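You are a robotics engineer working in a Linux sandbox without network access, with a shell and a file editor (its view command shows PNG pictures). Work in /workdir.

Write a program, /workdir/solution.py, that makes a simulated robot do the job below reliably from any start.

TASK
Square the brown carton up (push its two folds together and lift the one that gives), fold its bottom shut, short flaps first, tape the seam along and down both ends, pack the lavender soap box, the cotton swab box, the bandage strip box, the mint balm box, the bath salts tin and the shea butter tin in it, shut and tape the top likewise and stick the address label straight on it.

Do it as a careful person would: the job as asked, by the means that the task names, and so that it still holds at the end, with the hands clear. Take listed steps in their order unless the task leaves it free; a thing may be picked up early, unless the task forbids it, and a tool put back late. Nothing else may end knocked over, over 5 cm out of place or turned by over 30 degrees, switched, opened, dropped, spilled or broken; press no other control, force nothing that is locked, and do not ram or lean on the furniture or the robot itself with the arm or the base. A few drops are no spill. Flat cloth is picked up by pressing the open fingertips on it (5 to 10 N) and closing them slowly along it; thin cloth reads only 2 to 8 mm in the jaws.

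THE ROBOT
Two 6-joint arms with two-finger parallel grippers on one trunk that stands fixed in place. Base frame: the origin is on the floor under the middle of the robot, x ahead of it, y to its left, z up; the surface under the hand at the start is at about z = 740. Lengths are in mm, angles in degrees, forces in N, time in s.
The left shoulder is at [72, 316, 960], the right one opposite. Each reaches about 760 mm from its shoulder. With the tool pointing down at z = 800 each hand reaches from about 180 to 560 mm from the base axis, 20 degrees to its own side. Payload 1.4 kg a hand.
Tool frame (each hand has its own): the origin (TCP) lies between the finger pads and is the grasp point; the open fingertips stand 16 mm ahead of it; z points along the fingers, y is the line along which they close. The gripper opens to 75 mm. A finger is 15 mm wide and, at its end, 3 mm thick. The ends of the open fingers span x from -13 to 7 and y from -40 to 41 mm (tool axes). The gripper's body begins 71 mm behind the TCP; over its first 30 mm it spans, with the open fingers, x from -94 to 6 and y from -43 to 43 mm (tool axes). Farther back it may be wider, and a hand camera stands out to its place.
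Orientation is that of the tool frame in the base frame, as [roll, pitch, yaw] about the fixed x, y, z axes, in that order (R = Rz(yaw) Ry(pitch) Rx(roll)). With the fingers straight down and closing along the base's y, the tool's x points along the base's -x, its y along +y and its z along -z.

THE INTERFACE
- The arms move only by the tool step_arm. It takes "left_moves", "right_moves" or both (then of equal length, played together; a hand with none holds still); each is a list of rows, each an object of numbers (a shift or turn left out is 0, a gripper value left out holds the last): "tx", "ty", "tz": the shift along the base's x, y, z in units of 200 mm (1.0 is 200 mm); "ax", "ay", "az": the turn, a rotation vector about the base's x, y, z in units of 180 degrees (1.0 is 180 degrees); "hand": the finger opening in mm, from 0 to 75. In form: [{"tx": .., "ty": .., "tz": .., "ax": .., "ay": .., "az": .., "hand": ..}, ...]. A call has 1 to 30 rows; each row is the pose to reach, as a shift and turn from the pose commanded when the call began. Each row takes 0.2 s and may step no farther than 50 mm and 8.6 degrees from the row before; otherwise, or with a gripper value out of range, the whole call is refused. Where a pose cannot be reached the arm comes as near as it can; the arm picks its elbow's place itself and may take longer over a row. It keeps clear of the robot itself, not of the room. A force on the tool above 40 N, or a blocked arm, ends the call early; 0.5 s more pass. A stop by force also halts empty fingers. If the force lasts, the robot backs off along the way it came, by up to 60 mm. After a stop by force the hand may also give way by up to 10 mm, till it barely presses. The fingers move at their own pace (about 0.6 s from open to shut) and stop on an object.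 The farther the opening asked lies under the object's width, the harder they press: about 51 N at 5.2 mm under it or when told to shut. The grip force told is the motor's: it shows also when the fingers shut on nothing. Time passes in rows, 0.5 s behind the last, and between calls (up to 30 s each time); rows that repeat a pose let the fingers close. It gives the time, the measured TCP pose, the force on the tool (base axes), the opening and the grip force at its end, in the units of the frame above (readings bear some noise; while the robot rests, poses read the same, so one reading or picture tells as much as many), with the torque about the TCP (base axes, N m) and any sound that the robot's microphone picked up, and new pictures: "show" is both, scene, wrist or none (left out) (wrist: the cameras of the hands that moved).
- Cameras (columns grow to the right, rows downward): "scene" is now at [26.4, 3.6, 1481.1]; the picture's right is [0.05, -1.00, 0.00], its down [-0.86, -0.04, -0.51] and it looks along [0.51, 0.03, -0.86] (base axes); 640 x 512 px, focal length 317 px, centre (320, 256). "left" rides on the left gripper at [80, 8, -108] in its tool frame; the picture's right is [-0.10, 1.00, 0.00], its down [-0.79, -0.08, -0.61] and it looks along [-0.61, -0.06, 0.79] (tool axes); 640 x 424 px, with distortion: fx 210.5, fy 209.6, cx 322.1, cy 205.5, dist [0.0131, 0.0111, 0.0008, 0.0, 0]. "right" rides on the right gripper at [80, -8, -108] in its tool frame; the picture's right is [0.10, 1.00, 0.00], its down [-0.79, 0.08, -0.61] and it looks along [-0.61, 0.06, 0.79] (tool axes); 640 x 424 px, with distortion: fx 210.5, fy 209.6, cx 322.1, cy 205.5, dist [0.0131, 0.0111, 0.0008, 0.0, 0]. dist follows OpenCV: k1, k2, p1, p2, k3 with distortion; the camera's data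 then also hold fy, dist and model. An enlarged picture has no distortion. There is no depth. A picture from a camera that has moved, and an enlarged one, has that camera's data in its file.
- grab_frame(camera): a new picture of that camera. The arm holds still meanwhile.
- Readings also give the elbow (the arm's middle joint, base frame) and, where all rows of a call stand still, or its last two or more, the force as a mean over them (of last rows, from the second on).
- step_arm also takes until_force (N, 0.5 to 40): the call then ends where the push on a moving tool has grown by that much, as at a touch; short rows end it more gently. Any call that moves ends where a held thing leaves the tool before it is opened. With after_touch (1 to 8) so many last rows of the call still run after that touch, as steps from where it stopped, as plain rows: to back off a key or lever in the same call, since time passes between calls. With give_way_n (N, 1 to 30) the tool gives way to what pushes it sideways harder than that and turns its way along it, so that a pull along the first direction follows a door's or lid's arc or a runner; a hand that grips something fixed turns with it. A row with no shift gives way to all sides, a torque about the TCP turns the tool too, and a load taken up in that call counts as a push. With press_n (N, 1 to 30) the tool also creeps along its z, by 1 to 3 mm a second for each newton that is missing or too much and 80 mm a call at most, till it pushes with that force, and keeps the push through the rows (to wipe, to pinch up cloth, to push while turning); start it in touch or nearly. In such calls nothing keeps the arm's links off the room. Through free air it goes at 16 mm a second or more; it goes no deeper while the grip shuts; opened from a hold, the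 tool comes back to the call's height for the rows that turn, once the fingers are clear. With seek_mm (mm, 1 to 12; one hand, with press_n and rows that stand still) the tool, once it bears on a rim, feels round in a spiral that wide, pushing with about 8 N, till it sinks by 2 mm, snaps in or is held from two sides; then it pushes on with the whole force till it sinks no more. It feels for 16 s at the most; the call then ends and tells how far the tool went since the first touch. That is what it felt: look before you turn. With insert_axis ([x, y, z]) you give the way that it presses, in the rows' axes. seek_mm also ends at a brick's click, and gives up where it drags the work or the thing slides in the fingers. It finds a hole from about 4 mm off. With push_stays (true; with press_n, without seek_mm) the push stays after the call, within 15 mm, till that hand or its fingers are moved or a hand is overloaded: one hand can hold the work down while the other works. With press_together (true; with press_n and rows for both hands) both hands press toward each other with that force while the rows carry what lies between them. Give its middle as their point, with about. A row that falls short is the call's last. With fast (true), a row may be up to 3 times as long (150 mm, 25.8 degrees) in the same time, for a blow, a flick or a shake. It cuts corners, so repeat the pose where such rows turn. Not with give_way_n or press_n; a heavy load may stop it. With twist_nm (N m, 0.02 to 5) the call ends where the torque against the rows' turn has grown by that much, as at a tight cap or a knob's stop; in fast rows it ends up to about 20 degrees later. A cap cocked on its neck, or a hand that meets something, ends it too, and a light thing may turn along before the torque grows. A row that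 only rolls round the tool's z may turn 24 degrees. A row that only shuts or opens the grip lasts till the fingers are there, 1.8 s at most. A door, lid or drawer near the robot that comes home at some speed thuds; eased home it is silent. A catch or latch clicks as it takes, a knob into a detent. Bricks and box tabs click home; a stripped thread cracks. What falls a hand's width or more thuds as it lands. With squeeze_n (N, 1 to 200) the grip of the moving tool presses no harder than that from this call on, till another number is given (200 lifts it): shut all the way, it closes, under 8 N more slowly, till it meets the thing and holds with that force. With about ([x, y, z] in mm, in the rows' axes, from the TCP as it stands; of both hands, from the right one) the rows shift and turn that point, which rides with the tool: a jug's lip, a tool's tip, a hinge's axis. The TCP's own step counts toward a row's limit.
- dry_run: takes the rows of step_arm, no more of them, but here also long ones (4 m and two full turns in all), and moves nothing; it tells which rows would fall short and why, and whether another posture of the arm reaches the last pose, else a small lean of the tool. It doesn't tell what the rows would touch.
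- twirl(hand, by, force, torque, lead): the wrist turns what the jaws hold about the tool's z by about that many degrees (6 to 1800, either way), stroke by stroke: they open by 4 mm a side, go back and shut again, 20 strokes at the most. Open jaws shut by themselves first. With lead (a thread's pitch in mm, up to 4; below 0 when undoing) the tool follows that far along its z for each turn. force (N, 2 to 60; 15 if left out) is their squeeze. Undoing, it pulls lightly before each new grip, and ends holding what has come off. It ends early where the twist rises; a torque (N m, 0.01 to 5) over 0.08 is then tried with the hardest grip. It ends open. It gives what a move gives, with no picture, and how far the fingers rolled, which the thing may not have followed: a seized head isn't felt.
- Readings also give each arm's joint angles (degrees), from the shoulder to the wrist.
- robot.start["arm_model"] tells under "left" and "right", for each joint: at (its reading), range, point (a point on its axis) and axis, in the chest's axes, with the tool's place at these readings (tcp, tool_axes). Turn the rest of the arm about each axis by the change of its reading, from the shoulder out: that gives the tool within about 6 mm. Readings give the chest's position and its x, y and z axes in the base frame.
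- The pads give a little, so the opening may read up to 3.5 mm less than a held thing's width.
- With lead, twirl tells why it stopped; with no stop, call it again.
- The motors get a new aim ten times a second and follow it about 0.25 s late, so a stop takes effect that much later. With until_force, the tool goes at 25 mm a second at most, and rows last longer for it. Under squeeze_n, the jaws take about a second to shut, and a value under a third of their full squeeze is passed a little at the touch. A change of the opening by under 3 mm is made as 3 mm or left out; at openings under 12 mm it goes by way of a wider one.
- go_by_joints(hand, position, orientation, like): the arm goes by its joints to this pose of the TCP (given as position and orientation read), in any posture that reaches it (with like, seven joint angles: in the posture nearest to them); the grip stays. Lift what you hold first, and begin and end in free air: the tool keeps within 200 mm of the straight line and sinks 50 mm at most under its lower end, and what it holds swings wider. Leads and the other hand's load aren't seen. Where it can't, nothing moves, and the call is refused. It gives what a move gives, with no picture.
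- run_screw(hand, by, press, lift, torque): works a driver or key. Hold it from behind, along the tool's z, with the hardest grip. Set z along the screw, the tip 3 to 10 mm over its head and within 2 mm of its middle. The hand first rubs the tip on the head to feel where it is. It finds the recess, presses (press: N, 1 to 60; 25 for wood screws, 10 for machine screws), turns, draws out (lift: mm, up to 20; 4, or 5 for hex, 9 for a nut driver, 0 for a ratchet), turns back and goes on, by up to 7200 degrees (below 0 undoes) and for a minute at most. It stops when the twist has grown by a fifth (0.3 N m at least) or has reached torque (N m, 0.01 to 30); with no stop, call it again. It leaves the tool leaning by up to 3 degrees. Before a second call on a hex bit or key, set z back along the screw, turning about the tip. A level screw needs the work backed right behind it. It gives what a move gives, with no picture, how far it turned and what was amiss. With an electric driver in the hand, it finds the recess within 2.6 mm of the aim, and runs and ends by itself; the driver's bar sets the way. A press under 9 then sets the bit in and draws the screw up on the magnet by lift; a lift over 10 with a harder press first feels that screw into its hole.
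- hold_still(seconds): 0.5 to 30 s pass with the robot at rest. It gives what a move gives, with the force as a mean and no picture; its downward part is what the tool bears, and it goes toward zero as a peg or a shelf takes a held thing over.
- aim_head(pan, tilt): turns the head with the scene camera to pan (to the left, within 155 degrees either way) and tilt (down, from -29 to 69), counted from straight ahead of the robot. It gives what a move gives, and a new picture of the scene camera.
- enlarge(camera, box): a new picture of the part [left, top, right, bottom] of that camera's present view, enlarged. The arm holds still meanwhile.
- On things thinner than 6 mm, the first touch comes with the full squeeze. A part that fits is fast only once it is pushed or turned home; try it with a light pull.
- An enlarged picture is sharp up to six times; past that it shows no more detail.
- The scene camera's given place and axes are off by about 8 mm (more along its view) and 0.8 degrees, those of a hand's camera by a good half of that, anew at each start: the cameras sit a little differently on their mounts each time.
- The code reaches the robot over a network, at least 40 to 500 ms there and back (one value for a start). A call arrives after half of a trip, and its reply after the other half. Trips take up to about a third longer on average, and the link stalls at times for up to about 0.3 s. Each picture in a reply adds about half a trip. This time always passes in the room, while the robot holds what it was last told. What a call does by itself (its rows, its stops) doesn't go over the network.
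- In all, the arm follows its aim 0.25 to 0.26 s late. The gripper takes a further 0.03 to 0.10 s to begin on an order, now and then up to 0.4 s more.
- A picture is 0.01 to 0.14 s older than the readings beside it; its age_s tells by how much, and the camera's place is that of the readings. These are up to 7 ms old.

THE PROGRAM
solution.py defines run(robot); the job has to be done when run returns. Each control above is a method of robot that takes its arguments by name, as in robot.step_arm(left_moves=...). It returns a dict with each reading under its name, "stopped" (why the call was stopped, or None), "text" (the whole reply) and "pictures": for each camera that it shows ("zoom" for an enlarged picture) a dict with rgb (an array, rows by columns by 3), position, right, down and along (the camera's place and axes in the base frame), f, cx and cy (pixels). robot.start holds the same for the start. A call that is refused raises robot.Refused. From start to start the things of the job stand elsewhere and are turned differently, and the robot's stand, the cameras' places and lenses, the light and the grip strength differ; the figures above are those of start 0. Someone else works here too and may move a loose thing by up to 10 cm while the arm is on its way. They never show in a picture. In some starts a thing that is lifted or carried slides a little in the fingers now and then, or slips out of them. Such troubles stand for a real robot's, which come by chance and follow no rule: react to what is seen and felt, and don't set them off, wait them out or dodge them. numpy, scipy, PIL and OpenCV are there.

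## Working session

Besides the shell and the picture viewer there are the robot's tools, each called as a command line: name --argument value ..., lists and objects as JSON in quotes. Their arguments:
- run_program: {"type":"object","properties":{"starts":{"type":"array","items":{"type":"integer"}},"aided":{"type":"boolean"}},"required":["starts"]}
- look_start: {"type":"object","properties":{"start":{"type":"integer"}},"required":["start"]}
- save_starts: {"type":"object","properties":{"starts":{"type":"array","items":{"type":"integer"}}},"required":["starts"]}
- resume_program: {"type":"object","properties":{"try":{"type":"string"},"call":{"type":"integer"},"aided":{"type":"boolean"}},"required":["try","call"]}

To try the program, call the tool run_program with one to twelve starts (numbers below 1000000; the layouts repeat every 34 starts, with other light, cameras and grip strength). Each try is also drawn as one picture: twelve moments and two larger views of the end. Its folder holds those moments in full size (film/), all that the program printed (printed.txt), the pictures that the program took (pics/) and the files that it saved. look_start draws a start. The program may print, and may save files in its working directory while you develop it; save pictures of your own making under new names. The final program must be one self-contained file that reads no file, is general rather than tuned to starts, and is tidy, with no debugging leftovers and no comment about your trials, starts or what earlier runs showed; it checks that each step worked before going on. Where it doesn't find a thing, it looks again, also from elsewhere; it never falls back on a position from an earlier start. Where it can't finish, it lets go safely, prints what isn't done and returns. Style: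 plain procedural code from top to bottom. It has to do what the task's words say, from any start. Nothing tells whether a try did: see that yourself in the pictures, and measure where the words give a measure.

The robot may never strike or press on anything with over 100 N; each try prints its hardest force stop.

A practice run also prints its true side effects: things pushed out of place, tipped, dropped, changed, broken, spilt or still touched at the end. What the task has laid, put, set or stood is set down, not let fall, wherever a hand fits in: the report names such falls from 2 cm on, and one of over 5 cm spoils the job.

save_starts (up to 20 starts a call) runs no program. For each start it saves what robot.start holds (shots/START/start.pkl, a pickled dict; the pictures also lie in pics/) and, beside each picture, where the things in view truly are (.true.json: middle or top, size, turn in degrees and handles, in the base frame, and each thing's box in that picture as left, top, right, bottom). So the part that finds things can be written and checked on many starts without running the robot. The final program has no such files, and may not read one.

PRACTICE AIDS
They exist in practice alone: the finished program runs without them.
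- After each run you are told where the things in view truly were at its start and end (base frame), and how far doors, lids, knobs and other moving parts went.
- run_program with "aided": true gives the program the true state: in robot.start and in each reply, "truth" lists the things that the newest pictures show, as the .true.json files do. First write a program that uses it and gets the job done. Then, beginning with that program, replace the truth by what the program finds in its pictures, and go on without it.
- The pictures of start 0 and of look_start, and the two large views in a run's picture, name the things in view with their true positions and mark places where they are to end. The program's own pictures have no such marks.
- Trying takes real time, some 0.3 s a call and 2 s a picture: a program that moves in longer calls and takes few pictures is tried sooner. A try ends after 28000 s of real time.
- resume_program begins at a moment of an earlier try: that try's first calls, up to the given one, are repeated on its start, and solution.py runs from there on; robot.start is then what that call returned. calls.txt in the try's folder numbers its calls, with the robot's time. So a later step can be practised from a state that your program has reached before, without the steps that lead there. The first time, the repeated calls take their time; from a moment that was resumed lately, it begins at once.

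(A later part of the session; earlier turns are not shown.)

run_program --starts '[5001,5002,5003,5004,5005,5006,5007,5008,5009,5010]'

```text
start 5001: the program ran to its end; ended at 1358 s after 607 calls; force stops 0; side effects: none; picture: runs/120_start5001/film.png
truly, at the start (base frame, mm): brown carton middle [368.0, 70.0, 742.0], turned -81.0 degrees; lavender soap box middle [381.0, 326.0, 763.0], turned 94.0 degrees; brown carton inside top [326.0, 63.0, 818.0], turned -81.0 degrees; cotton swab box middle [374.0, 436.0, 764.0], turned 94.0 degrees; bandage strip box middle [466.0, 332.0, 762.0], turned 94.0 degrees; mint balm box middle [458.0, 441.0, 766.0], turned 94.0 degrees; bath salts tin middle [546.0, 337.0, 773.0], turned 94.0 degrees; shea butter tin middle [538.0, 447.0, 766.0], turned 94.0 degrees; address label middle [464.0, -433.0, 824.0], turned -86.0 degrees; brown carton back bottom flap middle [306.0, -92.0, 751.0], turned to 0.0 degrees (shut 90.0, open 0.0); brown carton front bottom flap middle [282.0, 56.0, 742.0], turned to 0.0 degrees (shut 90.0, open 0.0); brown carton left bottom flap middle [281.0, 92.0, 748.0], turned to 0.0 degrees (shut 90.0, open 0.0); brown carton back wall middle [391.0, -78.0, 751.0], turned to 178.0 degrees (shut 90.0, open 0.0); brown carton left wall middle [362.0, 105.0, 748.0], turned to 2.0 degrees (shut 90.0, open 0.0); brown carton back top flap middle [476.0, -65.0, 751.0], turned to 0.0 degrees (shut 90.0, open 0.0); brown carton front top flap middle [453.0, 84.0, 742.0], turned to 0.0 degrees (shut 90.0, open 0.0)
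truly, at the end (base frame, mm): brown carton middle [524.0, -62.0, 790.0], turned -120.0 degrees; lavender soap box middle [459.0, -108.0, 761.0], turned -120.0 degrees; brown carton inside top [458.0, -23.0, 748.0], turned -120.0 degrees; cotton swab box middle [529.0, 12.0, 762.0], turned 61.0 degrees; bandage strip box middle [403.0, -80.0, 760.0], turned -120.0 degrees; mint balm box middle [473.0, 42.0, 764.0], turned 60.0 degrees; bath salts tin middle [496.0, -52.0, 767.0], turned -48.0 degrees; address label middle [430.0, -5.0, 840.0], turned -29.0 degrees; label feeder middle [490.0, -431.0, 786.0], turned -86.0 degrees; packing work board middle [435.0, -371.0, 744.0], turned -86.0 degrees; toiletries work board middle [467.0, 387.0, 744.0], turned 94.0 degrees; red tape gun middle [421.0, -311.0, 778.0], turned 2.0 degrees
truly, parts that move: brown carton back bottom flap turns from 90 (shut) to 0 (open) degrees: 0 at the start, -10.8 to 90.3 on the way, 90 at the end; brown carton front bottom flap turns from 90 (shut) to 0 (open) degrees: 0 at the start, -0.9 to 90.3 on the way, 90 at the end; brown carton left bottom flap turns from 90 (shut) to 0 (open) degrees: 0 at the start, 0 to 111.8 on the way, 89.7 at the end; brown carton back wall turns from 90 (shut) to 0 (open) degrees: 178 at the start, 45 to 178 on the way, 92.5 at the end; brown carton left wall turns from 90 (shut) to 0 (open) degrees: 2 at the start, 2 to 135 on the way, 87.5 at the end; brown carton back top flap turns from 90 (shut) to 0 (open) degrees: 0 at the start, -1.2 to 90.3 on the way, 90.3 at the end; brown carton front top flap turns from 90 (shut) to 0 (open) degrees: 0 at the start, -10.6 to 90.3 on the way, 90.2 at the end; brown carton left top flap turns from 90 (shut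) to 0 (open) degrees: 0 at the start, -0.8 to 108.2 on the way, 89.9 at the end
Mishap: stopped in row 7 (left hand): the held thing left the tool; the commanded pose is now the measured one.
Mishap: stopped in row 7 (left hand): the held thing left the tool; the commanded pose is now the measured one.
Mishap: stopped in row 6 (left hand): the held thing left the tool; the commanded pose is now the measured one.
Mishap: the bath salts tin has been moved.
Mishap: stopped in row 7 (left hand): the held thing left the tool; the commanded pose is now the measured one.

start 5002: the program ran to its end; ended at 1178 s after 516 calls; force stops 0; side effects: none; picture: runs/120_start5002/film.png
truly, at the start (base frame, mm): brown carton middle [409.0, 44.0, 742.0], turned -67.0 degrees; lavender soap box middle [583.0, 429.0, 763.0], turned -71.0 degrees; brown carton inside top [371.0, 28.0, 818.0], turned -67.0 degrees; cotton swab box middle [620.0, 325.0, 764.0], turned -71.0 degrees; bandage strip box middle [503.0, 400.0, 762.0], turned -71.0 degrees; mint balm box middle [540.0, 297.0, 766.0], turned -71.0 degrees; bath salts tin middle [428.0, 374.0, 773.0], turned -71.0 degrees; shea butter tin middle [464.0, 270.0, 766.0], turned -71.0 degrees; address label middle [530.0, -498.0, 824.0], turned -90.0 degrees; brown carton left bottom flap middle [320.0, 44.0, 748.0], turned to 0.0 degrees (shut 90.0, open 0.0); brown carton front bottom flap middle [330.0, 10.0, 742.0], turned to 0.0 degrees (shut 90.0, open 0.0); brown carton left wall middle [396.0, 76.0, 748.0], turned to 2.0 degrees (shut 90.0, open 0.0); brown carton back bottom flap middle [388.0, -128.0, 751.0], turned to 0.0 degrees (shut 90.0, open 0.0); brown carton back wall middle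 [468.0, -94.0, 751.0], turned to 178.0 degrees (shut 90.0, open 0.0); brown carton left top flap middle [472.0, 109.0, 748.0], turned to 0.0 degrees (shut 90.0, open 0.0); brown carton front top flap middle [489.0, 78.0, 742.0], turned to 0.0 degrees (shut 90.0, open 0.0)
truly, at the end (base frame, mm): brown carton middle [531.0, -59.0, 790.0], turned -119.0 degrees; lavender soap box middle [469.0, -101.0, 761.0], turned -120.0 degrees; brown carton inside top [464.0, -22.0, 748.0], turned -119.0 degrees; cotton swab box middle [535.0, 16.0, 762.0], turned 62.0 degrees; bandage strip box middle [410.0, -72.0, 760.0], turned -118.0 degrees; mint balm box middle [477.0, 46.0, 764.0], turned 62.0 degrees; bath salts tin middle [505.0, -46.0, 767.0], turned 170.0 degrees; address label middle [435.0, -5.0, 840.0], turned -28.0 degrees; packing work board middle [505.0, -435.0, 744.0], turned -90.0 degrees; label feeder middle [556.0, -498.0, 786.0], turned -90.0 degrees; red tape gun middle [502.0, -371.0, 778.0], turned -2.0 degrees
truly, parts that move: brown carton left bottom flap turns from 90 (shut) to 0 (open) degrees: 0 at the start, 0 to 114.4 on the way, 89.7 at the end; brown carton front bottom flap turns from 90 (shut) to 0 (open) degrees: 0 at the start, -0.4 to 90.3 on the way, 90 at the end; brown carton left wall turns from 90 (shut) to 0 (open) degrees: 2 at the start, 2 to 135 on the way, 87.6 at the end; brown carton back bottom flap turns from 90 (shut) to 0 (open) degrees: 0 at the start, -10.3 to 90.3 on the way, 90 at the end; brown carton back wall turns from 90 (shut) to 0 (open) degrees: 178 at the start, 45 to 178 on the way, 92.4 at the end; brown carton left top flap turns from 90 (shut) to 0 (open) degrees: 0 at the start, 0 to 109 on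 the way, 90 at the end; brown carton front top flap turns from 90 (shut) to 0 (open) degrees: 0 at the start, -9.2 to 90.3 on the way, 90.2 at the end; brown carton back top flap turns from 90 (shut) to 0 (open) degrees: 0 at the start, -1.1 to 90.3 on the way, 90.3 at the end

start 5003: the program ran to its end; ended at 1180 s after 518 calls; force stops 0; side effects: none; picture: runs/120_start5003/film.png
truly, at the start (base frame, mm): brown carton middle [402.0, 27.0, 742.0], turned -91.0 degrees; lavender soap box middle [427.0, 224.0, 763.0], turned 141.0 degrees; brown carton inside top [360.0, 28.0, 818.0], turned -91.0 degrees; cotton swab box middle [342.0, 294.0, 764.0], turned 141.0 degrees; bandage strip box middle [481.0, 290.0, 762.0], turned 141.0 degrees; mint balm box middle [395.0, 360.0, 766.0], turned 141.0 degrees; bath salts tin middle [531.0, 352.0, 773.0], turned 141.0 degrees; shea butter tin middle [446.0, 422.0, 766.0], turned 141.0 degrees; address label middle [466.0, -440.0, 824.0], turned -87.0 degrees; brown carton front bottom flap middle [316.0, 29.0, 742.0], turned to 0.0 degrees (shut 90.0, open 0.0); brown carton back bottom flap middle [313.0, -121.0, 751.0], turned to 0.0 degrees (shut 90.0, open 0.0); brown carton left bottom flap middle [320.0, 64.0, 748.0], turned to 0.0 degrees (shut 90.0, open 0.0); brown carton left wall middle [403.0, 62.0, 748.0], turned to 2.0 degrees (shut 90.0, open 0.0); brown carton back wall middle [399.0, -123.0, 751.0], turned to 178.0 degrees (shut 90.0, open 0.0); brown carton front top flap middle [488.0, 25.0, 742.0], turned to 0.0 degrees (shut 90.0, open 0.0); brown carton left top flap middle [485.0, 60.0, 748.0], turned to 0.0 degrees (shut 90.0, open 0.0)
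truly, at the end (base frame, mm): brown carton middle [526.0, -60.0, 790.0], turned -118.0 degrees; lavender soap box middle [466.0, -107.0, 761.0], turned 64.0 degrees; brown carton inside top [458.0, -23.0, 748.0], turned -118.0 degrees; cotton swab box middle [526.0, 9.0, 762.0], turned -116.0 degrees; mint balm box middle [473.0, 45.0, 764.0], turned -118.0 degrees; bath salts tin middle [499.0, -51.0, 767.0], turned -61.0 degrees; shea butter tin middle [438.0, -21.0, 761.0], turned 24.0 degrees; address label middle [427.0, -9.0, 840.0], turned -27.0 degrees; label feeder middle [492.0, -439.0, 786.0], turned -87.0 degrees; packing work board middle [438.0, -378.0, 744.0], turned -87.0 degrees; red tape gun middle [430.0, -320.0, 778.0], turned -1.0 degrees; toiletries work board middle [441.0, 329.0, 744.0], turned 141.0 degrees
truly, parts that move: brown carton front bottom flap turns from 90 (shut) to 0 (open) degrees: 0 at the start, -0.8 to 90.3 on the way, 90 at the end; brown carton back bottom flap turns from 90 (shut) to 0 (open) degrees: 0 at the start, -10.9 to 90.3 on the way, 90 at the end; brown carton left bottom flap turns from 90 (shut) to 0 (open) degrees: 0 at the start, 0 to 112.7 on the way, 89.7 at the end; brown carton left wall turns from 90 (shut) to 0 (open) degrees: 2 at the start, 2 to 135 on the way, 87.6 at the end; brown carton back wall turns from 90 (shut) to 0 (open) degrees: 178 at the start, 45 to 178 on the way, 92.4 at the end; brown carton front top flap turns from 90 (shut) to 0 (open) degrees: 0 at the start, -10.4 to 90.3 on the way, 90.2 at the end; brown carton left top flap turns from 90 (shut) to 0 (open) degrees: 0 at the start, -0.3 to 107.4 on the way, 89.9 at the end; brown carton back top flap turns from 90 (shut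) to 0 (open) degrees: 0 at the start, -0.8 to 90.3 on the way, 90.2 at the end

start 5004: the program ran to its end; ended at 1287 s after 524 calls; force stops 0; side effects: none; picture: runs/120_start5004/film.png
truly, at the start (base frame, mm): brown carton middle [428.0, 27.0, 742.0], turned -101.0 degrees; lavender soap box middle [435.0, 251.0, 763.0], turned 143.0 degrees; brown carton inside top [387.0, 35.0, 818.0], turned -101.0 degrees; cotton swab box middle [347.0, 318.0, 764.0], turned 143.0 degrees; bandage strip box middle [486.0, 319.0, 762.0], turned 143.0 degrees; mint balm box middle [399.0, 385.0, 766.0], turned 143.0 degrees; bath salts tin middle [535.0, 382.0, 773.0], turned 143.0 degrees; shea butter tin middle [447.0, 449.0, 766.0], turned 143.0 degrees; address label middle [430.0, -448.0, 824.0], turned -90.0 degrees; brown carton front bottom flap middle [343.0, 44.0, 742.0], turned to 0.0 degrees (shut 90.0, open 0.0); brown carton back bottom flap middle [315.0, -104.0, 751.0], turned to 0.0 degrees (shut 90.0, open 0.0); brown carton left bottom flap middle [354.0, 77.0, 748.0], turned to 0.0 degrees (shut 90.0, open 0.0); brown carton back wall middle [399.0, -120.0, 751.0], turned to 178.0 degrees (shut 90.0, open 0.0); brown carton left wall middle [435.0, 62.0, 748.0], turned to 2.0 degrees (shut 90.0, open 0.0); brown carton front top flap middle [513.0, 11.0, 742.0], turned to 0.0 degrees (shut 90.0, open 0.0); brown carton left top flap middle [516.0, 46.0, 748.0], turned to 0.0 degrees (shut 90.0, open 0.0)
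truly, at the end (base frame, mm): brown carton middle [488.0, -60.0, 790.0], turned -118.0 degrees; lavender soap box middle [427.0, -103.0, 761.0], turned 61.0 degrees; brown carton inside top [421.0, -24.0, 748.0], turned -118.0 degrees; cotton swab box middle [487.0, 13.0, 762.0], turned -116.0 degrees; mint balm box middle [434.0, 41.0, 764.0], turned -118.0 degrees; bath salts tin middle [462.0, -48.0, 767.0], turned -97.0 degrees; shea butter tin middle [402.0, -21.0, 761.0], turned 25.0 degrees; address label middle [390.0, -6.0, 840.0], turned -28.0 degrees; label feeder middle [456.0, -448.0, 786.0], turned -90.0 degrees; packing work board middle [405.0, -385.0, 744.0], turned -90.0 degrees; red tape gun middle [401.0, -318.0, 778.0], turned -1.0 degrees; toiletries work board middle [446.0, 356.0, 744.0], turned 143.0 degrees
truly, parts that move: brown carton front bottom flap turns from 90 (shut) to 0 (open) degrees: 0 at the start, -0.5 to 90.3 on the way, 90 at the end; brown carton back bottom flap turns from 90 (shut) to 0 (open) degrees: 0 at the start, -11.4 to 90.3 on the way, 90 at the end; brown carton left bottom flap turns from 90 (shut) to 0 (open) degrees: 0 at the start, 0 to 111.2 on the way, 89.7 at the end; brown carton back wall turns from 90 (shut) to 0 (open) degrees: 178 at the start, 45 to 178 on the way, 92.3 at the end; brown carton left wall turns from 90 (shut) to 0 (open) degrees: 2 at the start, 2 to 135 on the way, 87.7 at the end; brown carton front top flap turns from 90 (shut) to 0 (open) degrees: 0 at the start, -10.9 to 90.3 on the way, 90.2 at the end; brown carton left top flap turns from 90 (shut) to 0 (open) degrees: 0 at the start, -0.1 to 107.6 on the way, 90 at the end; brown carton back top flap turns from 90 (shut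) to 0 (open) degrees: 0 at the start, -1.2 to 90.3 on the way, 90.3 at the end

start 5005: the program ran to its end; ended at 1243 s after 549 calls; force stops 0; side effects: none; picture: runs/120_start5005/film.png
truly, at the start (base frame, mm): brown carton middle [515.0, 59.0, 742.0], turned -96.0 degrees; lavender soap box middle [578.0, 444.0, 763.0], turned -92.0 degrees; brown carton inside top [473.0, 63.0, 818.0], turned -96.0 degrees; cotton swab box middle [574.0, 334.0, 764.0], turned -92.0 degrees; bandage strip box middle [493.0, 447.0, 762.0], turned -92.0 degrees; mint balm box middle [489.0, 337.0, 766.0], turned -92.0 degrees; bath salts tin middle [413.0, 450.0, 773.0], turned -92.0 degrees; shea butter tin middle [409.0, 340.0, 766.0], turned -92.0 degrees; address label middle [530.0, -448.0, 824.0], turned -90.0 degrees; brown carton back bottom flap middle [414.0, -82.0, 751.0], turned to 0.0 degrees (shut 90.0, open 0.0); brown carton front bottom flap middle [429.0, 68.0, 742.0], turned to 0.0 degrees (shut 90.0, open 0.0); brown carton right bottom flap middle [414.0, -117.0, 744.0], turned to -0.0 degrees (shut 90.0, open 0.0); brown carton left bottom flap middle [437.0, 102.0, 748.0], turned to 0.0 degrees (shut 90.0, open 0.0); brown carton back wall middle [500.0, -90.0, 751.0], turned to 178.0 degrees (shut 90.0, open 0.0); brown carton left wall middle [519.0, 94.0, 748.0], turned to 2.0 degrees (shut 90.0, open 0.0); brown carton back top flap middle [586.0, -99.0, 751.0], turned to 0.0 degrees (shut 90.0, open 0.0)
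truly, at the end (base frame, mm): brown carton middle [534.0, -59.0, 790.0], turned -121.0 degrees; lavender soap box middle [474.0, -97.0, 761.0], turned 59.0 degrees; brown carton inside top [468.0, -20.0, 748.0], turned -121.0 degrees; cotton swab box middle [537.0, 19.0, 762.0], turned -117.0 degrees; bandage strip box middle [414.0, -77.0, 760.0], turned 59.0 degrees; mint balm box middle [489.0, 49.0, 764.0], turned -121.0 degrees; bath salts tin middle [507.0, -47.0, 767.0], turned 145.0 degrees; shea butter tin middle [448.0, -16.0, 761.0], turned 147.0 degrees; address label middle [438.0, -3.0, 840.0], turned -30.0 degrees; toiletries work board middle [486.0, 392.0, 744.0], turned -92.0 degrees; packing work board middle [505.0, -385.0, 744.0], turned -90.0 degrees; label feeder middle [556.0, -448.0, 786.0], turned -90.0 degrees
truly, parts that move: brown carton back bottom flap turns from 90 (shut) to 0 (open) degrees: 0 at the start, -10.4 to 90.3 on the way, 90 at the end; brown carton front bottom flap turns from 90 (shut) to 0 (open) degrees: 0 at the start, -0.2 to 90.3 on the way, 90 at the end; brown carton right bottom flap turns from 90 (shut) to 0 (open) degrees: -0 at the start, -0 to 116.6 on the way, 89.7 at the end; brown carton left bottom flap turns from 90 (shut) to 0 (open) degrees: 0 at the start, 0 to 111.9 on the way, 89.7 at the end; brown carton back wall turns from 90 (shut) to 0 (open) degrees: 178 at the start, 45 to 178 on the way, 92.5 at the end; brown carton left wall turns from 90 (shut) to 0 (open) degrees: 2 at the start, 2 to 135 on the way, 87.5 at the end; brown carton back top flap turns from 90 (shut) to 0 (open) degrees: 0 at the start, -1.1 to 90.3 on the way, 90.2 at the end; brown carton left top flap turns from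 90 (shut) to 0 (open) degrees: 0 at the start, -0.3 to 109.2 on the way, 89.9 at the end
Mishap: stopped in row 6 (left hand): the held thing left the tool; the commanded pose is now the measured one.
Mishap: stopped in row 5 (right hand): the held thing left the tool; the commanded pose is now the measured one.

start 5006: the program ran to its end; ended at 1191 s after 524 calls; force stops 0; side effects: none; picture: runs/120_start5006/film.png
truly, at the start (base frame, mm): brown carton middle [481.0, 98.0, 742.0], turned -107.0 degrees; lavender soap box middle [414.0, 524.0, 763.0], turned 7.0 degrees; brown carton inside top [441.0, 111.0, 818.0], turned -107.0 degrees; cotton swab box middle [524.0, 538.0, 764.0], turned 7.0 degrees; bandage strip box middle [425.0, 440.0, 762.0], turned 7.0 degrees; mint balm box middle [534.0, 453.0, 766.0], turned 7.0 degrees; bath salts tin middle [434.0, 361.0, 773.0], turned 7.0 degrees; shea butter tin middle [543.0, 374.0, 766.0], turned 7.0 degrees; address label middle [480.0, -398.0, 824.0], turned -90.0 degrees; brown carton back bottom flap middle [354.0, -19.0, 751.0], turned to 0.0 degrees (shut 90.0, open 0.0); brown carton right bottom flap middle [348.0, -54.0, 744.0], turned to -0.0 degrees (shut 90.0, open 0.0); brown carton back wall middle [437.0, -45.0, 751.0], turned to 178.0 degrees (shut 90.0, open 0.0); toiletries work board middle [480.0, 442.0, 744.0], turned 7.0 degrees; brown carton front bottom flap middle [399.0, 124.0, 742.0], turned to 0.0 degrees (shut 90.0, open 0.0); brown carton left bottom flap middle [413.0, 156.0, 748.0], turned to 0.0 degrees (shut 90.0, open 0.0); brown carton back top flap middle [519.0, -70.0, 751.0], turned to 0.0 degrees (shut 90.0, open 0.0)
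truly, at the end (base frame, mm): brown carton middle [536.0, -63.0, 790.0], turned -120.0 degrees; lavender soap box middle [472.0, -110.0, 761.0], turned -118.0 degrees; brown carton inside top [469.0, -25.0, 748.0], turned -120.0 degrees; cotton swab box middle [540.0, 11.0, 762.0], turned 62.0 degrees; bandage strip box middle [419.0, -77.0, 760.0], turned -118.0 degrees; mint balm box middle [487.0, 43.0, 764.0], turned 62.0 degrees; bath salts tin middle [509.0, -52.0, 767.0], turned -109.0 degrees; shea butter tin middle [453.0, -16.0, 761.0], turned 127.0 degrees; address label middle [439.0, -10.0, 840.0], turned -29.0 degrees; toiletries work board middle [480.0, 442.0, 744.0], turned 7.0 degrees; label feeder middle [506.0, -398.0, 786.0], turned -90.0 degrees; packing work board middle [455.0, -335.0, 744.0], turned -90.0 degrees; red tape gun middle [451.0, -273.0, 778.0], turned -1.0 degrees
truly, parts that move: brown carton back bottom flap turns from 90 (shut) to 0 (open) degrees: 0 at the start, -10.6 to 90.3 on the way, 90 at the end; brown carton right bottom flap turns from 90 (shut) to 0 (open) degrees: -0 at the start, -0 to 117.4 on the way, 89.7 at the end; brown carton back wall turns from 90 (shut) to 0 (open) degrees: 178 at the start, 45 to 178 on the way, 92.4 at the end; brown carton front bottom flap turns from 90 (shut) to 0 (open) degrees: 0 at the start, -1.5 to 90.3 on the way, 90 at the end; brown carton left bottom flap turns from 90 (shut) to 0 (open) degrees: 0 at the start, 0 to 115.1 on the way, 89.7 at the end; brown carton back top flap turns from 90 (shut) to 0 (open) degrees: 0 at the start, -1.4 to 90.3 on the way, 90.2 at the end; brown carton left wall turns from 90 (shut) to 0 (open) degrees: 2 at the start, 2 to 135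 on the way, 87.6 at the end; brown carton left top flap turns from 90 (shut) to 0 (open) degrees: 0 at the start, -0.6 to 108 on the way, 89.9 at the end

start 5007: the program ran to its end; ended at 1259 s after 549 calls; force stops 0; side effects: none; picture: runs/120_start5007/film.png
truly, at the start (base frame, mm): lavender soap box middle [557.0, 363.0, 763.0], turned 73.0 degrees; brown carton inside top [474.0, 113.0, 818.0], turned -104.0 degrees; cotton swab box middle [590.0, 468.0, 764.0], turned 73.0 degrees; bandage strip box middle [638.0, 338.0, 762.0], turned 73.0 degrees; mint balm box middle [671.0, 443.0, 766.0], turned 73.0 degrees; bath salts tin middle [714.0, 314.0, 773.0], turned 73.0 degrees; shea butter tin middle [747.0, 419.0, 766.0], turned 73.0 degrees; address label middle [568.0, -371.0, 824.0], turned -88.0 degrees; brown carton back bottom flap middle [394.0, -22.0, 751.0], turned to 0.0 degrees (shut 90.0, open 0.0); brown carton right bottom flap middle [389.0, -57.0, 744.0], turned to -0.0 degrees (shut 90.0, open 0.0); brown carton back wall middle [477.0, -43.0, 751.0], turned to 178.0 degrees (shut 90.0, open 0.0); brown carton front bottom flap middle [431.0, 124.0, 742.0], turned to 0.0 degrees (shut 90.0, open 0.0); brown carton left bottom flap middle [443.0, 157.0, 748.0], turned to 0.0 degrees (shut 90.0, open 0.0); brown carton back top flap middle [561.0, -64.0, 751.0], turned to 0.0 degrees (shut 90.0, open 0.0); brown carton left wall middle [523.0, 136.0, 748.0], turned to 2.0 degrees (shut 90.0, open 0.0); brown carton front top flap middle [598.0, 81.0, 742.0], turned to 0.0 degrees (shut 90.0, open 0.0)
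truly, at the end (base frame, mm): brown carton middle [535.0, -61.0, 790.0], turned -121.0 degrees; lavender soap box middle [470.0, -107.0, 761.0], turned -119.0 degrees; brown carton inside top [469.0, -22.0, 748.0], turned -121.0 degrees; cotton swab box middle [538.0, 15.0, 762.0], turned 61.0 degrees; bandage strip box middle [418.0, -78.0, 760.0], turned -121.0 degrees; mint balm box middle [486.0, 42.0, 764.0], turned 60.0 degrees; bath salts tin middle [514.0, -40.0, 767.0], turned 50.0 degrees; shea butter tin middle [451.0, -16.0, 761.0], turned -149.0 degrees; address label middle [440.0, -2.0, 840.0], turned -30.0 degrees
truly, parts that move: brown carton back bottom flap turns from 90 (shut) to 0 (open) degrees: 0 at the start, -10.4 to 90.3 on the way, 90 at the end; brown carton right bottom flap turns from 90 (shut) to 0 (open) degrees: -0 at the start, -0 to 115.2 on the way, 89.7 at the end; brown carton back wall turns from 90 (shut) to 0 (open) degrees: 178 at the start, 45 to 178 on the way, 92.5 at the end; brown carton front bottom flap turns from 90 (shut) to 0 (open) degrees: 0 at the start, -0.2 to 90.3 on the way, 90 at the end; brown carton left bottom flap turns from 90 (shut) to 0 (open) degrees: 0 at the start, 0 to 113.8 on the way, 89.7 at the end; brown carton back top flap turns from 90 (shut) to 0 (open) degrees: 0 at the start, -1.4 to 90.3 on the way, 90.2 at the end; brown carton left wall turns from 90 (shut) to 0 (open) degrees: 2 at the start, 2 to 135 on the way, 87.5 at the end; brown carton front top flap turns from 90 (shut) to 0 (open) degrees: 0 at the start, -10.3 to 90.3 on the way, 90.2 at the end

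start 5008: the program ran to its end; ended at 1353 s after 559 calls; force stops 0; side effects: none; picture: runs/120_start5008/film.png
truly, at the start (base frame, mm): brown carton middle [361.0, 68.0, 742.0], turned -87.0 degrees; lavender soap box middle [404.0, 469.0, 763.0], turned -18.0 degrees; brown carton inside top [319.0, 66.0, 818.0], turned -87.0 degrees; cotton swab box middle [509.0, 436.0, 764.0], turned -18.0 degrees; bandage strip box middle [378.0, 388.0, 762.0], turned -18.0 degrees; mint balm box middle [483.0, 355.0, 766.0], turned -18.0 degrees; bath salts tin middle [354.0, 312.0, 773.0], turned -18.0 degrees; shea butter tin middle [459.0, 279.0, 766.0], turned -18.0 degrees; address label middle [469.0, -420.0, 824.0], turned -89.0 degrees; brown carton back bottom flap middle [282.0, -86.0, 751.0], turned to 0.0 degrees (shut 90.0, open 0.0); brown carton front bottom flap middle [275.0, 64.0, 742.0], turned to 0.0 degrees (shut 90.0, open 0.0); brown carton back wall middle [368.0, -82.0, 751.0], turned to 178.0 degrees (shut 90.0, open 0.0); brown carton left bottom flap middle [277.0, 99.0, 748.0], turned to 0.0 degrees (shut 90.0, open 0.0); brown carton left wall middle [359.0, 103.0, 748.0], turned to 2.0 degrees (shut 90.0, open 0.0); brown carton back top flap middle [454.0, -78.0, 751.0], turned to 0.0 degrees (shut 90.0, open 0.0); brown carton front top flap middle [447.0, 72.0, 742.0], turned to 0.0 degrees (shut 90.0, open 0.0)
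truly, at the end (base frame, mm): brown carton middle [528.0, -62.0, 790.0], turned -120.0 degrees; lavender soap box middle [467.0, -109.0, 761.0], turned -116.0 degrees; brown carton inside top [461.0, -24.0, 748.0], turned -120.0 degrees; cotton swab box middle [530.0, 15.0, 762.0], turned 62.0 degrees; bandage strip box middle [409.0, -78.0, 760.0], turned -119.0 degrees; mint balm box middle [474.0, 45.0, 764.0], turned 62.0 degrees; bath salts tin middle [500.0, -55.0, 767.0], turned 176.0 degrees; shea butter tin middle [440.0, -21.0, 760.0], turned -137.0 degrees; address label middle [432.0, -8.0, 840.0], turned -29.0 degrees; toiletries work board middle [429.0, 367.0, 744.0], turned -18.0 degrees; label feeder middle [495.0, -420.0, 786.0], turned -89.0 degrees; packing work board middle [443.0, -358.0, 744.0], turned -89.0 degrees; red tape gun middle [437.0, -293.0, 778.0], turned 0.0 degrees
truly, parts that move: brown carton back bottom flap turns from 90 (shut) to 0 (open) degrees: 0 at the start, -10.2 to 90.3 on the way, 90 at the end; brown carton front bottom flap turns from 90 (shut) to 0 (open) degrees: 0 at the start, -0.6 to 90.3 on the way, 90 at the end; brown carton back wall turns from 90 (shut) to 0 (open) degrees: 178 at the start, 45 to 178 on the way, 92.5 at the end; brown carton left bottom flap turns from 90 (shut) to 0 (open) degrees: 0 at the start, 0 to 111.9 on the way, 89.7 at the end; brown carton left wall turns from 90 (shut) to 0 (open) degrees: 2 at the start, 2 to 135 on the way, 87.5 at the end; brown carton back top flap turns from 90 (shut) to 0 (open) degrees: 0 at the start, -0.9 to 90.3 on the way, 90.2 at the end; brown carton front top flap turns from 90 (shut) to 0 (open) degrees: 0 at the start, -10.4 to 90.3 on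 the way, 90.2 at the end; brown carton left top flap turns from 90 (shut) to 0 (open) degrees: 0 at the start, 0 to 109.8 on the way, 89.9 at the end
Mishap: stopped in row 7 (left hand): the held thing left the tool; the commanded pose is now the measured one.

start 5009: the program ran to its end; ended at 1234 s after 520 calls; force stops 0; side effects: none; picture: runs/120_start5009/film.png
truly, at the start (base frame, mm): lavender soap box middle [463.0, 313.0, 763.0], turned 110.0 degrees; brown carton inside top [527.0, 126.0, 818.0], turned -112.0 degrees; cotton swab box middle [425.0, 417.0, 764.0], turned 110.0 degrees; bandage strip box middle [542.0, 342.0, 762.0], turned 110.0 degrees; mint balm box middle [505.0, 446.0, 766.0], turned 110.0 degrees; bath salts tin middle [617.0, 370.0, 773.0], turned 110.0 degrees; shea butter tin middle [580.0, 473.0, 766.0], turned 110.0 degrees; address label middle [561.0, -426.0, 824.0], turned -88.0 degrees; brown carton back bottom flap middle [430.0, 3.0, 751.0], turned to 0.0 degrees (shut 90.0, open 0.0); brown carton right bottom flap middle [420.0, -31.0, 744.0], turned to -0.0 degrees (shut 90.0, open 0.0); brown carton back wall middle [510.0, -29.0, 751.0], turned to 178.0 degrees (shut 90.0, open 0.0); brown carton front bottom flap middle [486.0, 142.0, 742.0], turned to 0.0 degrees (shut 90.0, open 0.0); brown carton left bottom flap middle [503.0, 173.0, 748.0], turned to 0.0 degrees (shut 90.0, open 0.0); brown carton back top flap middle [590.0, -61.0, 751.0], turned to 0.0 degrees (shut 90.0, open 0.0); brown carton left wall middle [579.0, 142.0, 748.0], turned to 2.0 degrees (shut 90.0, open 0.0); toiletries work board middle [528.0, 396.0, 744.0], turned 110.0 degrees
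truly, at the end (base frame, mm): brown carton middle [533.0, -66.0, 790.0], turned -122.0 degrees; brown carton inside top [468.0, -25.0, 748.0], turned -122.0 degrees; cotton swab box middle [538.0, 6.0, 762.0], turned 59.0 degrees; bandage strip box middle [410.0, -72.0, 760.0], turned 58.0 degrees; mint balm box middle [484.0, 49.0, 764.0], turned 57.0 degrees; bath salts tin middle [510.0, -53.0, 767.0], turned -133.0 degrees; shea butter tin middle [450.0, -17.0, 761.0], turned 89.0 degrees; address label middle [439.0, -11.0, 840.0], turned -31.0 degrees; toiletries work board middle [528.0, 396.0, 744.0], turned 110.0 degrees
truly, parts that move: brown carton back bottom flap turns from 90 (shut) to 0 (open) degrees: 0 at the start, -10.1 to 90.3 on the way, 90 at the end; brown carton right bottom flap turns from 90 (shut) to 0 (open) degrees: -0 at the start, -0 to 117.4 on the way, 89.7 at the end; brown carton back wall turns from 90 (shut) to 0 (open) degrees: 178 at the start, 45 to 178 on the way, 91.1 at the end; brown carton front bottom flap turns from 90 (shut) to 0 (open) degrees: 0 at the start, -0.2 to 90.3 on the way, 90 at the end; brown carton left bottom flap turns from 90 (shut) to 0 (open) degrees: 0 at the start, 0 to 111 on the way, 89.7 at the end; brown carton back top flap turns from 90 (shut) to 0 (open) degrees: 0 at the start, -1.4 to 90.3 on the way, 90.3 at the end; brown carton left wall turns from 90 (shut) to 0 (open) degrees: 2 at the start, 2 to 135 on the way, 88.9 at the end; brown carton left top flap turns from 90 (shut) to 0 (open) degrees: 0 at the start, 0 to 107 on the way, 89.9 at the end
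Mishap: the shea butter tin has been moved.

start 5010: the program ran to its end; ended at 1417 s after 521 calls; force stops 0; side effects: none; picture: runs/120_start5010/film.png
truly, at the start (base frame, mm): brown carton middle [418.0, 114.0, 742.0], turned -91.0 degrees; lavender soap box middle [471.0, 393.0, 763.0], turned 122.0 degrees; brown carton inside top [376.0, 115.0, 818.0], turned -91.0 degrees; cotton swab box middle [412.0, 486.0, 764.0], turned 122.0 degrees; bandage strip box middle [542.0, 439.0, 762.0], turned 122.0 degrees; mint balm box middle [484.0, 532.0, 766.0], turned 122.0 degrees; bath salts tin middle [610.0, 482.0, 773.0], turned 122.0 degrees; shea butter tin middle [551.0, 574.0, 766.0], turned 122.0 degrees; address label middle [480.0, -348.0, 824.0], turned -90.0 degrees; brown carton back bottom flap middle [328.0, -34.0, 751.0], turned to 0.0 degrees (shut 90.0, open 0.0); brown carton front bottom flap middle [332.0, 116.0, 742.0], turned to 0.0 degrees (shut 90.0, open 0.0); brown carton left bottom flap middle [337.0, 151.0, 748.0], turned to 0.0 degrees (shut 90.0, open 0.0); brown carton back wall middle [414.0, -36.0, 751.0], turned to 178.0 degrees (shut 90.0, open 0.0); brown carton left wall middle [419.0, 149.0, 748.0], turned to 2.0 degrees (shut 90.0, open 0.0); brown carton back top flap middle [501.0, -38.0, 751.0], turned to 0.0 degrees (shut 90.0, open 0.0); brown carton front top flap middle [505.0, 112.0, 742.0], turned to 0.0 degrees (shut 90.0, open 0.0)
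truly, at the end (base frame, mm): brown carton middle [532.0, -37.0, 790.0], turned -118.0 degrees; lavender soap box middle [470.0, -84.0, 761.0], turned 63.0 degrees; brown carton inside top [464.0, -1.0, 748.0], turned -118.0 degrees; cotton swab box middle [531.0, 35.0, 762.0], turned -115.0 degrees; bandage strip box middle [415.0, -58.0, 760.0], turned 63.0 degrees; mint balm box middle [478.0, 67.0, 764.0], turned -118.0 degrees; bath salts tin middle [507.0, -23.0, 767.0], turned 102.0 degrees; shea butter tin middle [452.0, 7.0, 761.0], turned -132.0 degrees; address label middle [442.0, 25.0, 840.0], turned -28.0 degrees; toiletries work board middle [517.0, 488.0, 744.0], turned 122.0 degrees; label feeder middle [506.0, -348.0, 786.0], turned -90.0 degrees; packing work board middle [455.0, -285.0, 744.0], turned -90.0 degrees
truly, parts that move: brown carton back bottom flap turns from 90 (shut) to 0 (open) degrees: 0 at the start, -9.2 to 90.3 on the way, 90 at the end; brown carton front bottom flap turns from 90 (shut) to 0 (open) degrees: 0 at the start, -1.5 to 90.3 on the way, 90 at the end; brown carton left bottom flap turns from 90 (shut) to 0 (open) degrees: 0 at the start, 0 to 113.8 on the way, 89.7 at the end; brown carton back wall turns from 90 (shut) to 0 (open) degrees: 178 at the start, 45 to 178 on the way, 92.4 at the end; brown carton left wall turns from 90 (shut) to 0 (open) degrees: 2 at the start, 2 to 135 on the way, 87.6 at the end; brown carton back top flap turns from 90 (shut) to 0 (open) degrees: 0 at the start, -1.9 to 90.3 on the way, 90.3 at the end; brown carton front top flap turns from 90 (shut) to 0 (open) degrees: 0 at the start, -10.5 to 90.3 on the way, 90.2 at the end; brown carton left top flap turns from 90 (shut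) to 0 (open) degrees: 0 at the start, 0 to 107.8 on the way, 90 at the end
```

```bash
cd /workdir; cmp solution.py final_120.py && echo same; ls runs/120_start5001 runs/120_start5001/film; ls runs/120_start5001/pics | wc -l; for s in 5001 5002 5003 5004 5005 5006 5007 5008 5009 5010; do echo "== $s"; cat runs/120_start$s/printed.txt; done
```

```text
same
runs/120_start5001:
calls.txt
film
film.png
pics
printed.txt
solution.py

runs/120_start5001/film:
00_0s.png
01_39s.png
02_100s.png
03_155s.png
04_221s.png
05_307s.png
06_482s.png
07_661s.png
08_860s.png
09_1008s.png
10_1181s.png
11_1358s.png
240
== 5001
Mishap: stopped in row 7 (left hand): the held thing left the tool; the commanded pose is now the measured one.
Mishap: stopped in row 7 (left hand): the held thing left the tool; the commanded pose is now the measured one.
Mishap: stopped in row 6 (left hand): the held thing left the tool; the commanded pose is now the measured one.
Mishap: the bath salts tin has been moved.
Mishap: stopped in row 7 (left hand): the held thing left the tool; the commanded pose is now the measured one.
== 5002
== 5003
== 5004
== 5005
Mishap: stopped in row 6 (left hand): the held thing left the tool; the commanded pose is now the measured one.
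Mishap: stopped in row 5 (right hand): the held thing left the tool; the commanded pose is now the measured one.
== 5006
== 5007
== 5008
Mishap: stopped in row 7 (left hand): the held thing left the tool; the commanded pose is now the measured one.
== 5009
Mishap: the shea butter tin has been moved.
== 5010
```

View /workdir/runs/120_start5001/film.png

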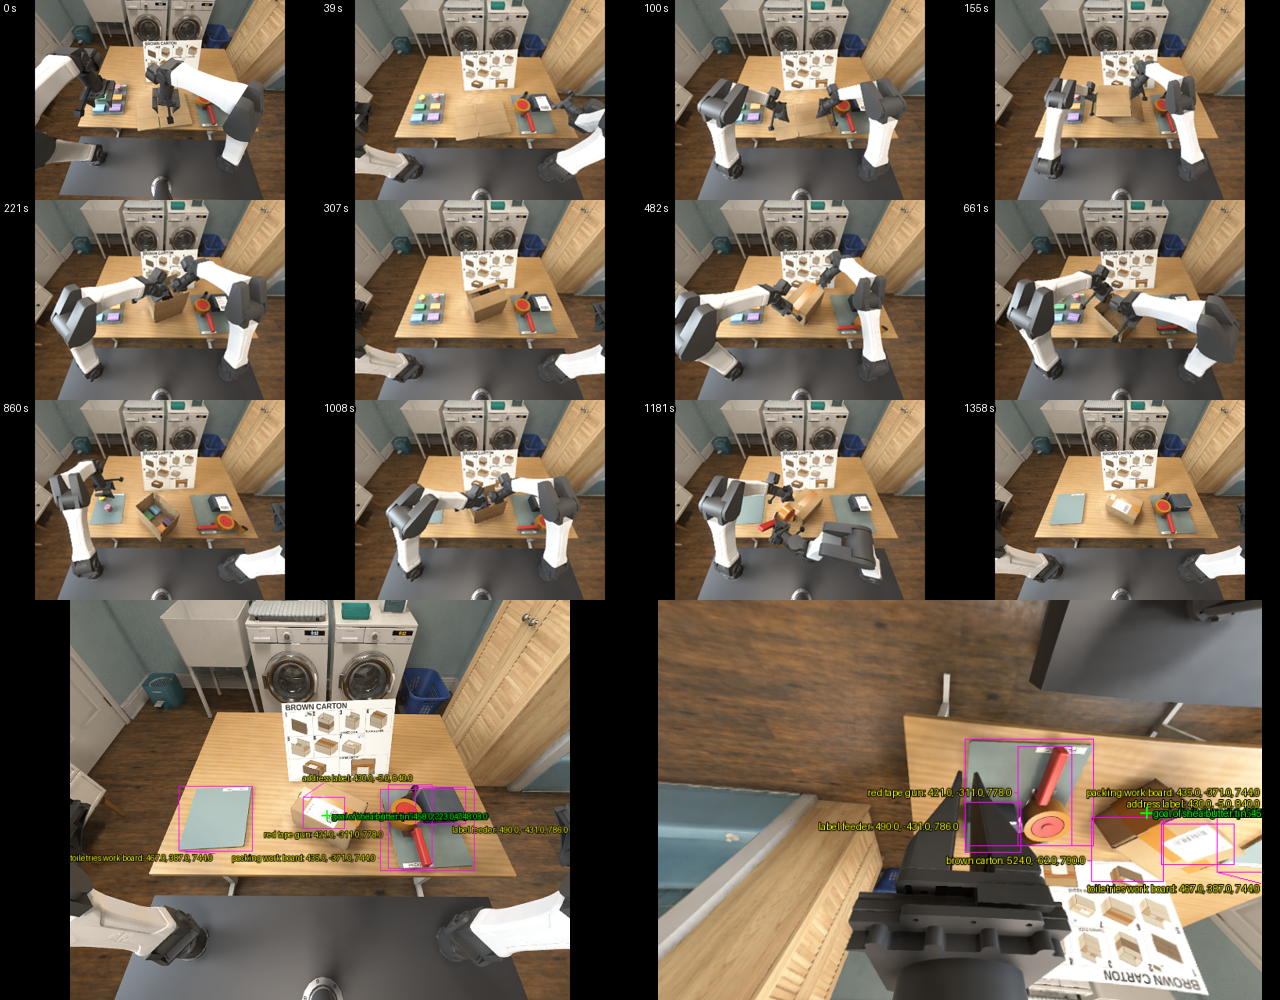

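```bash
cd /workdir; ls runs/120_start5002/pics | tail -12; grep -n "enlarge\|grab" runs/120_start5002/calls.txt | cut -c1-130 | tail -48; grep -n "def tape_shows" -A22 src/h_tape.py; grep -n "def stick_label" -A45 src/k_label.py
```

```text
529_zoom.json
529_zoom.png
534_zoom.json
534_zoom.png
535_zoom.json
535_zoom.png
538_zoom.json
538_zoom.png
566_zoom.json
566_zoom.png
567_zoom.json
567_zoom.png
177:177 394.1 s grab_frame
225:225 479.9 s enlarge
226:226 482.6 s enlarge
232:232 502.6 s enlarge
240:240 526.9 s enlarge
249:249 552.8 s enlarge
257:257 574.5 s enlarge
258:258 576.1 s enlarge
259:259 576.9 s enlarge
260:260 577.4 s enlarge
261:261 578.5 s enlarge
262:262 578.9 s enlarge
263:263 579.1 s enlarge
265:265 583.5 s enlarge
275:275 612.2 s enlarge
277:277 617.4 s enlarge
287:287 645.1 s enlarge
289:289 650.0 s enlarge
299:299 678.4 s enlarge
301:301 683.2 s enlarge
311:311 711.0 s enlarge
313:313 715.2 s enlarge
323:323 744.4 s enlarge
325:325 749.2 s enlarge
335:335 777.9 s enlarge
343:343 801.8 s enlarge
353:353 828.4 s enlarge
379:379 898.6 s enlarge
385:385 919.0 s enlarge
386:386 920.6 s enlarge
388:388 925.1 s enlarge
391:391 928.4 s grab_frame
393:393 930.4 s grab_frame
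400:400 949.2 s grab_frame
448:448 1034.2 s enlarge
449:449 1036.9 s enlarge
450:450 1037.1 s enlarge
452:452 1041.5 s enlarge
469:469 1066.3 s enlarge
470:470 1066.9 s enlarge
476:476 1088.2 s enlarge
477:477 1089.4 s enlarge
479:479 1094.4 s enlarge
484:484 1104.1 s enlarge
485:485 1104.2 s enlarge
488:488 1111.6 s enlarge
515:515 1177.3 s enlarge
516:516 1177.9 s enlarge
62:def stick_label(robot):
63-    """Lays the label down from its far end, holds it while the right hand lets go, and then dabs it on all over."""
64-    def finger(along, across, above, force=0):
65-        return pushing('left', spot(goal, along, across, above), slant(28, -50), -force * Z)
66-
67-    def dab(along, across):
68-        move(robot, left=[finger(along, across, 14), finger(along, across, 0), finger(along, across, 0, 9)], mm=8, rest=3)
69-
70-    def lift():
71-        move(robot, left=[up(pose('left'), h) for h in (0, 14)], mm=8)
72-    find_carton(robot, (UPRIGHT, SHUT))
73-    bring_to(robot, (closing_place()[0], -122), 25)
74-    take_label(robot)
75-    goal = held = label_place(robot)
76-    lean = least_lean(goal, 18, (0, 10), (0, 14, 50), (14, 70))
77-    lowering = [(14, 75), (12, 45), (4, 25), (0, 4 + lean[0] / 3)]
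78-    for last in (False, False, True):
79-        move(robot, right=[label_hold(held, lean, 14, 130), label_hold(held, lean, *lowering[0])], mm=25, deg=6, rest=1)
80-        lead(robot, 8, right=[label_hold(held, lean, *way) for way in lowering], mm=8, rest=2)
81-        seen = label_on_top(robot, goal, 76)
82-        if seen is None:
83-            raise Trouble('the label is no longer in the fingers')
84-        if last or close_to(seen, goal, 9, 3):
85-            break
86-        move(robot, right=[label_hold(held, lean, *way) for way in lowering[::-1] + [(30, 100)]], mm=8)
87-        move(robot, right=label_hold((held[0] - 150 * Y, held[1] - 20), lean, 30, 130), mm=25)
88-        goal = label_place(robot)
89-        turn = goal[1] - seen[1]
90-        held = goal[0] + rot(Z, turn) @ (held[0] - seen[0]), held[1] + turn
91-    goal = seen
92-    move(robot, left=[finger(40, 0, above) for above in (130, 30)], grips={'left': 0})
93-    dab(40, 0)
94-    lift()
95-    dab(10, 0)
96-    hands('held'); see('held', goal[0], 130)  # dbg
97-    grip(robot, 'right', 8)
98-    move(robot, right=[label_hold(held, lean, 0, 10, 18), label_hold(held, lean, 0, 14, 50)], mm=5)
99-    see('let go', goal[0], 130)  # dbg
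100-    move(robot, right=label_hold(held, lean, 0, 70, 60))
101-    park(robot, 'right')
102-    for along, across in ((-10, 0), (-38, 0), *[(along, across) for along in (-42, 0, 42) for across in (-22, 22)]):
103-        lift()
104-        dab(along, across)
105-    lift()
106-    park(robot, 'left')
107-    goal = label_place(robot)
```

```bash
cd /workdir; cat > src/t/verify.py <<'E'
"""verify.py RUN: per start, last zoom with the open carton, and the last zoom"""
import sys, glob, os, json, numpy as np, cv2
from PIL import Image
run = sys.argv[1]
A, B = [], []
for d in sorted(glob.glob(f'/workdir/runs/{run}_*')):
    lines = [l.split() for l in open(d + '/calls.txt')]
    calls = [int(l[0]) for l in lines if 'enlarge' in l]
    fs = sorted(glob.glob(d + '/pics/*_zoom.png'), key=lambda f: int(os.path.basename(f).split('_')[0]))
    by = dict(zip(calls[::-1], fs[::-1]))
    grabs = [int(l[0]) for l in lines if 'grab_frame' in l]
    print(d[-4:], [c for c in by][::-1][-26:], grabs[-7:])
E
python3 src/t/verify.py 120; cat src/t/v2.py; grep -n "def tape_shows" -A22 src/*.py | cut -c1-170
```

```text
5001 [402, 404, 413, 414, 416, 427, 435, 445, 471, 477, 478, 480, 539, 540, 541, 543, 560, 561, 567, 568, 570, 575, 576, 579, 606, 607] [168, 170, 177, 483, 485, 492]
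5002 [301, 311, 313, 323, 325, 335, 343, 353, 379, 385, 386, 388, 448, 449, 450, 452, 469, 470, 476, 477, 479, 484, 485, 488, 515, 516] [168, 170, 177, 391, 393, 400]
5003 [302, 312, 314, 325, 327, 337, 345, 355, 381, 387, 388, 390, 450, 451, 452, 454, 471, 472, 478, 479, 481, 486, 487, 490, 517, 518] [168, 170, 177, 393, 395, 402]
5004 [309, 319, 321, 332, 334, 344, 352, 362, 388, 394, 395, 397, 456, 457, 458, 460, 477, 478, 484, 485, 487, 492, 493, 496, 523, 524] [168, 170, 177, 400, 402, 409]
5005 [335, 345, 347, 357, 365, 375, 401, 407, 408, 410, 469, 470, 471, 473, 483, 485, 502, 503, 509, 510, 512, 517, 518, 521, 548, 549] [168, 170, 177, 413, 415, 422]
5006 [311, 313, 323, 331, 333, 344, 352, 362, 388, 394, 395, 397, 456, 457, 458, 460, 477, 478, 484, 485, 487, 492, 493, 496, 523, 524] [168, 170, 177, 400, 402, 409]
5007 [340, 342, 352, 353, 355, 366, 374, 384, 410, 416, 417, 419, 481, 482, 483, 485, 502, 503, 509, 510, 512, 517, 518, 521, 548, 549] [168, 170, 177, 422, 424, 431]
5008 [346, 354, 356, 366, 368, 378, 386, 396, 422, 428, 429, 431, 491, 492, 493, 495, 512, 513, 519, 520, 522, 527, 528, 531, 558, 559] [168, 170, 177, 434, 436, 443]
5009 [317, 319, 325, 326, 328, 338, 346, 356, 382, 388, 389, 391, 452, 453, 454, 456, 473, 474, 480, 481, 483, 488, 489, 492, 519, 520] [168, 170, 177, 394, 396, 403]
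5010 [315, 323, 325, 336, 344, 354, 380, 386, 387, 389, 447, 448, 449, 451, 468, 469, 475, 476, 478, 483, 484, 487, 490, 493, 520, 521] [168, 170, 177, 392, 394, 401]
#!/usr/bin/env python3
"""v2.py cols width RUN:call ..."""
import sys, glob, os
from PIL import Image, ImageDraw
cols, w = int(sys.argv[1]), int(sys.argv[2]); want = sys.argv[3:]
h = int(w * .8); W = Image.new('RGB', (cols * w, -(-len(want) // cols) * h))
for i, a in enumerate(want):
    r, c = a.split(':'); c = int(c)
    d = (glob.glob(f'/workdir/runs/{r}') or glob.glob(f'/workdir/runs/{r}*'))[0]
    calls = [int(l.split()[0]) for l in open(d + '/calls.txt') if 'enlarge' in l]
    fs = sorted(glob.glob(d + '/pics/*_zoom.png'), key=lambda f: int(os.path.basename(f).split('_')[0]))
    z = dict(zip(calls[::-1], fs[::-1]))
    m = Image.open(z[c]).convert('RGB').resize((w, h), Image.LANCZOS); dr = ImageDraw.Draw(m); dr.rectangle([0, 0, 110, 12], fill='black'); dr.text((2, 0), a, fill='yellow')
    W.paste(m, (i % cols * w, i // cols * h))
W.save('/workdir/pics/m.png')
src/e_things.py:171:def tape_shows(robot):
src/e_things.py-172-    """Whether both edges of the tape show all along the seam and down the left end. Glare may make one stretch faint."""
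src/e_things.py-173-    box, top = state['carton'], TABLE + state['shape'][0] + 2
src/e_things.py-174-    view = look(robot, level(box[0], top - 40), 200)
src/e_things.py-175-    stretches = [((along - 20, top), (along + 20, top)) for along in range(-88, 89, 44)] + [((-112, top - 14), (-112, top - 44))]
src/e_things.py-176-    scores = [fit_edges(view, [[(along, across, z) for along, z in ends] for across in (-24, 24)], *box, 5, 0)[2] for ends in stretches]
src/e_things.py-177-    say('  tape', 100 * np.array(scores))  # dbg
src/e_things.py-178-    return min(scores) > 0.15 and sorted(scores)[1] > 0.35
src/e_things.py-179-
src/e_things.py-180-
src/e_things.py-181-def doubt(box, what):
src/e_things.py-182-    """A thing is not to be seen where it was. Unless it was found there again after the last such doubt, it has been moved."""
src/e_things.py-183-    if not close_to(box, state['doubted'], 4, 5):
src/e_things.py-184-        state['doubted'] = box
src/e_things.py-185-        raise Mishap(f'{what} has been moved')
src/e_things.py-186-
src/e_things.py-187-
```

```bash
cd /workdir; python3 src/t/v2.py 4 480 120_start5001:435 120_start5002:343 120_start5003:345 120_start5004:352 120_start5005:365 120_start5006:352 120_start5007:374 120_start5008:386 120_start5009:346 120_start5010:344; cp pics/m.png pics/in120.png
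python3 src/t/v2.py 4 480 120_start5001:606 120_start5002:515 120_start5003:517 120_start5004:523 120_start5005:548 120_start5006:523 120_start5007:548 120_start5008:558 120_start5009:519 120_start5010:520; cp pics/m.png pics/end120.png
```

```text
(no output)
```

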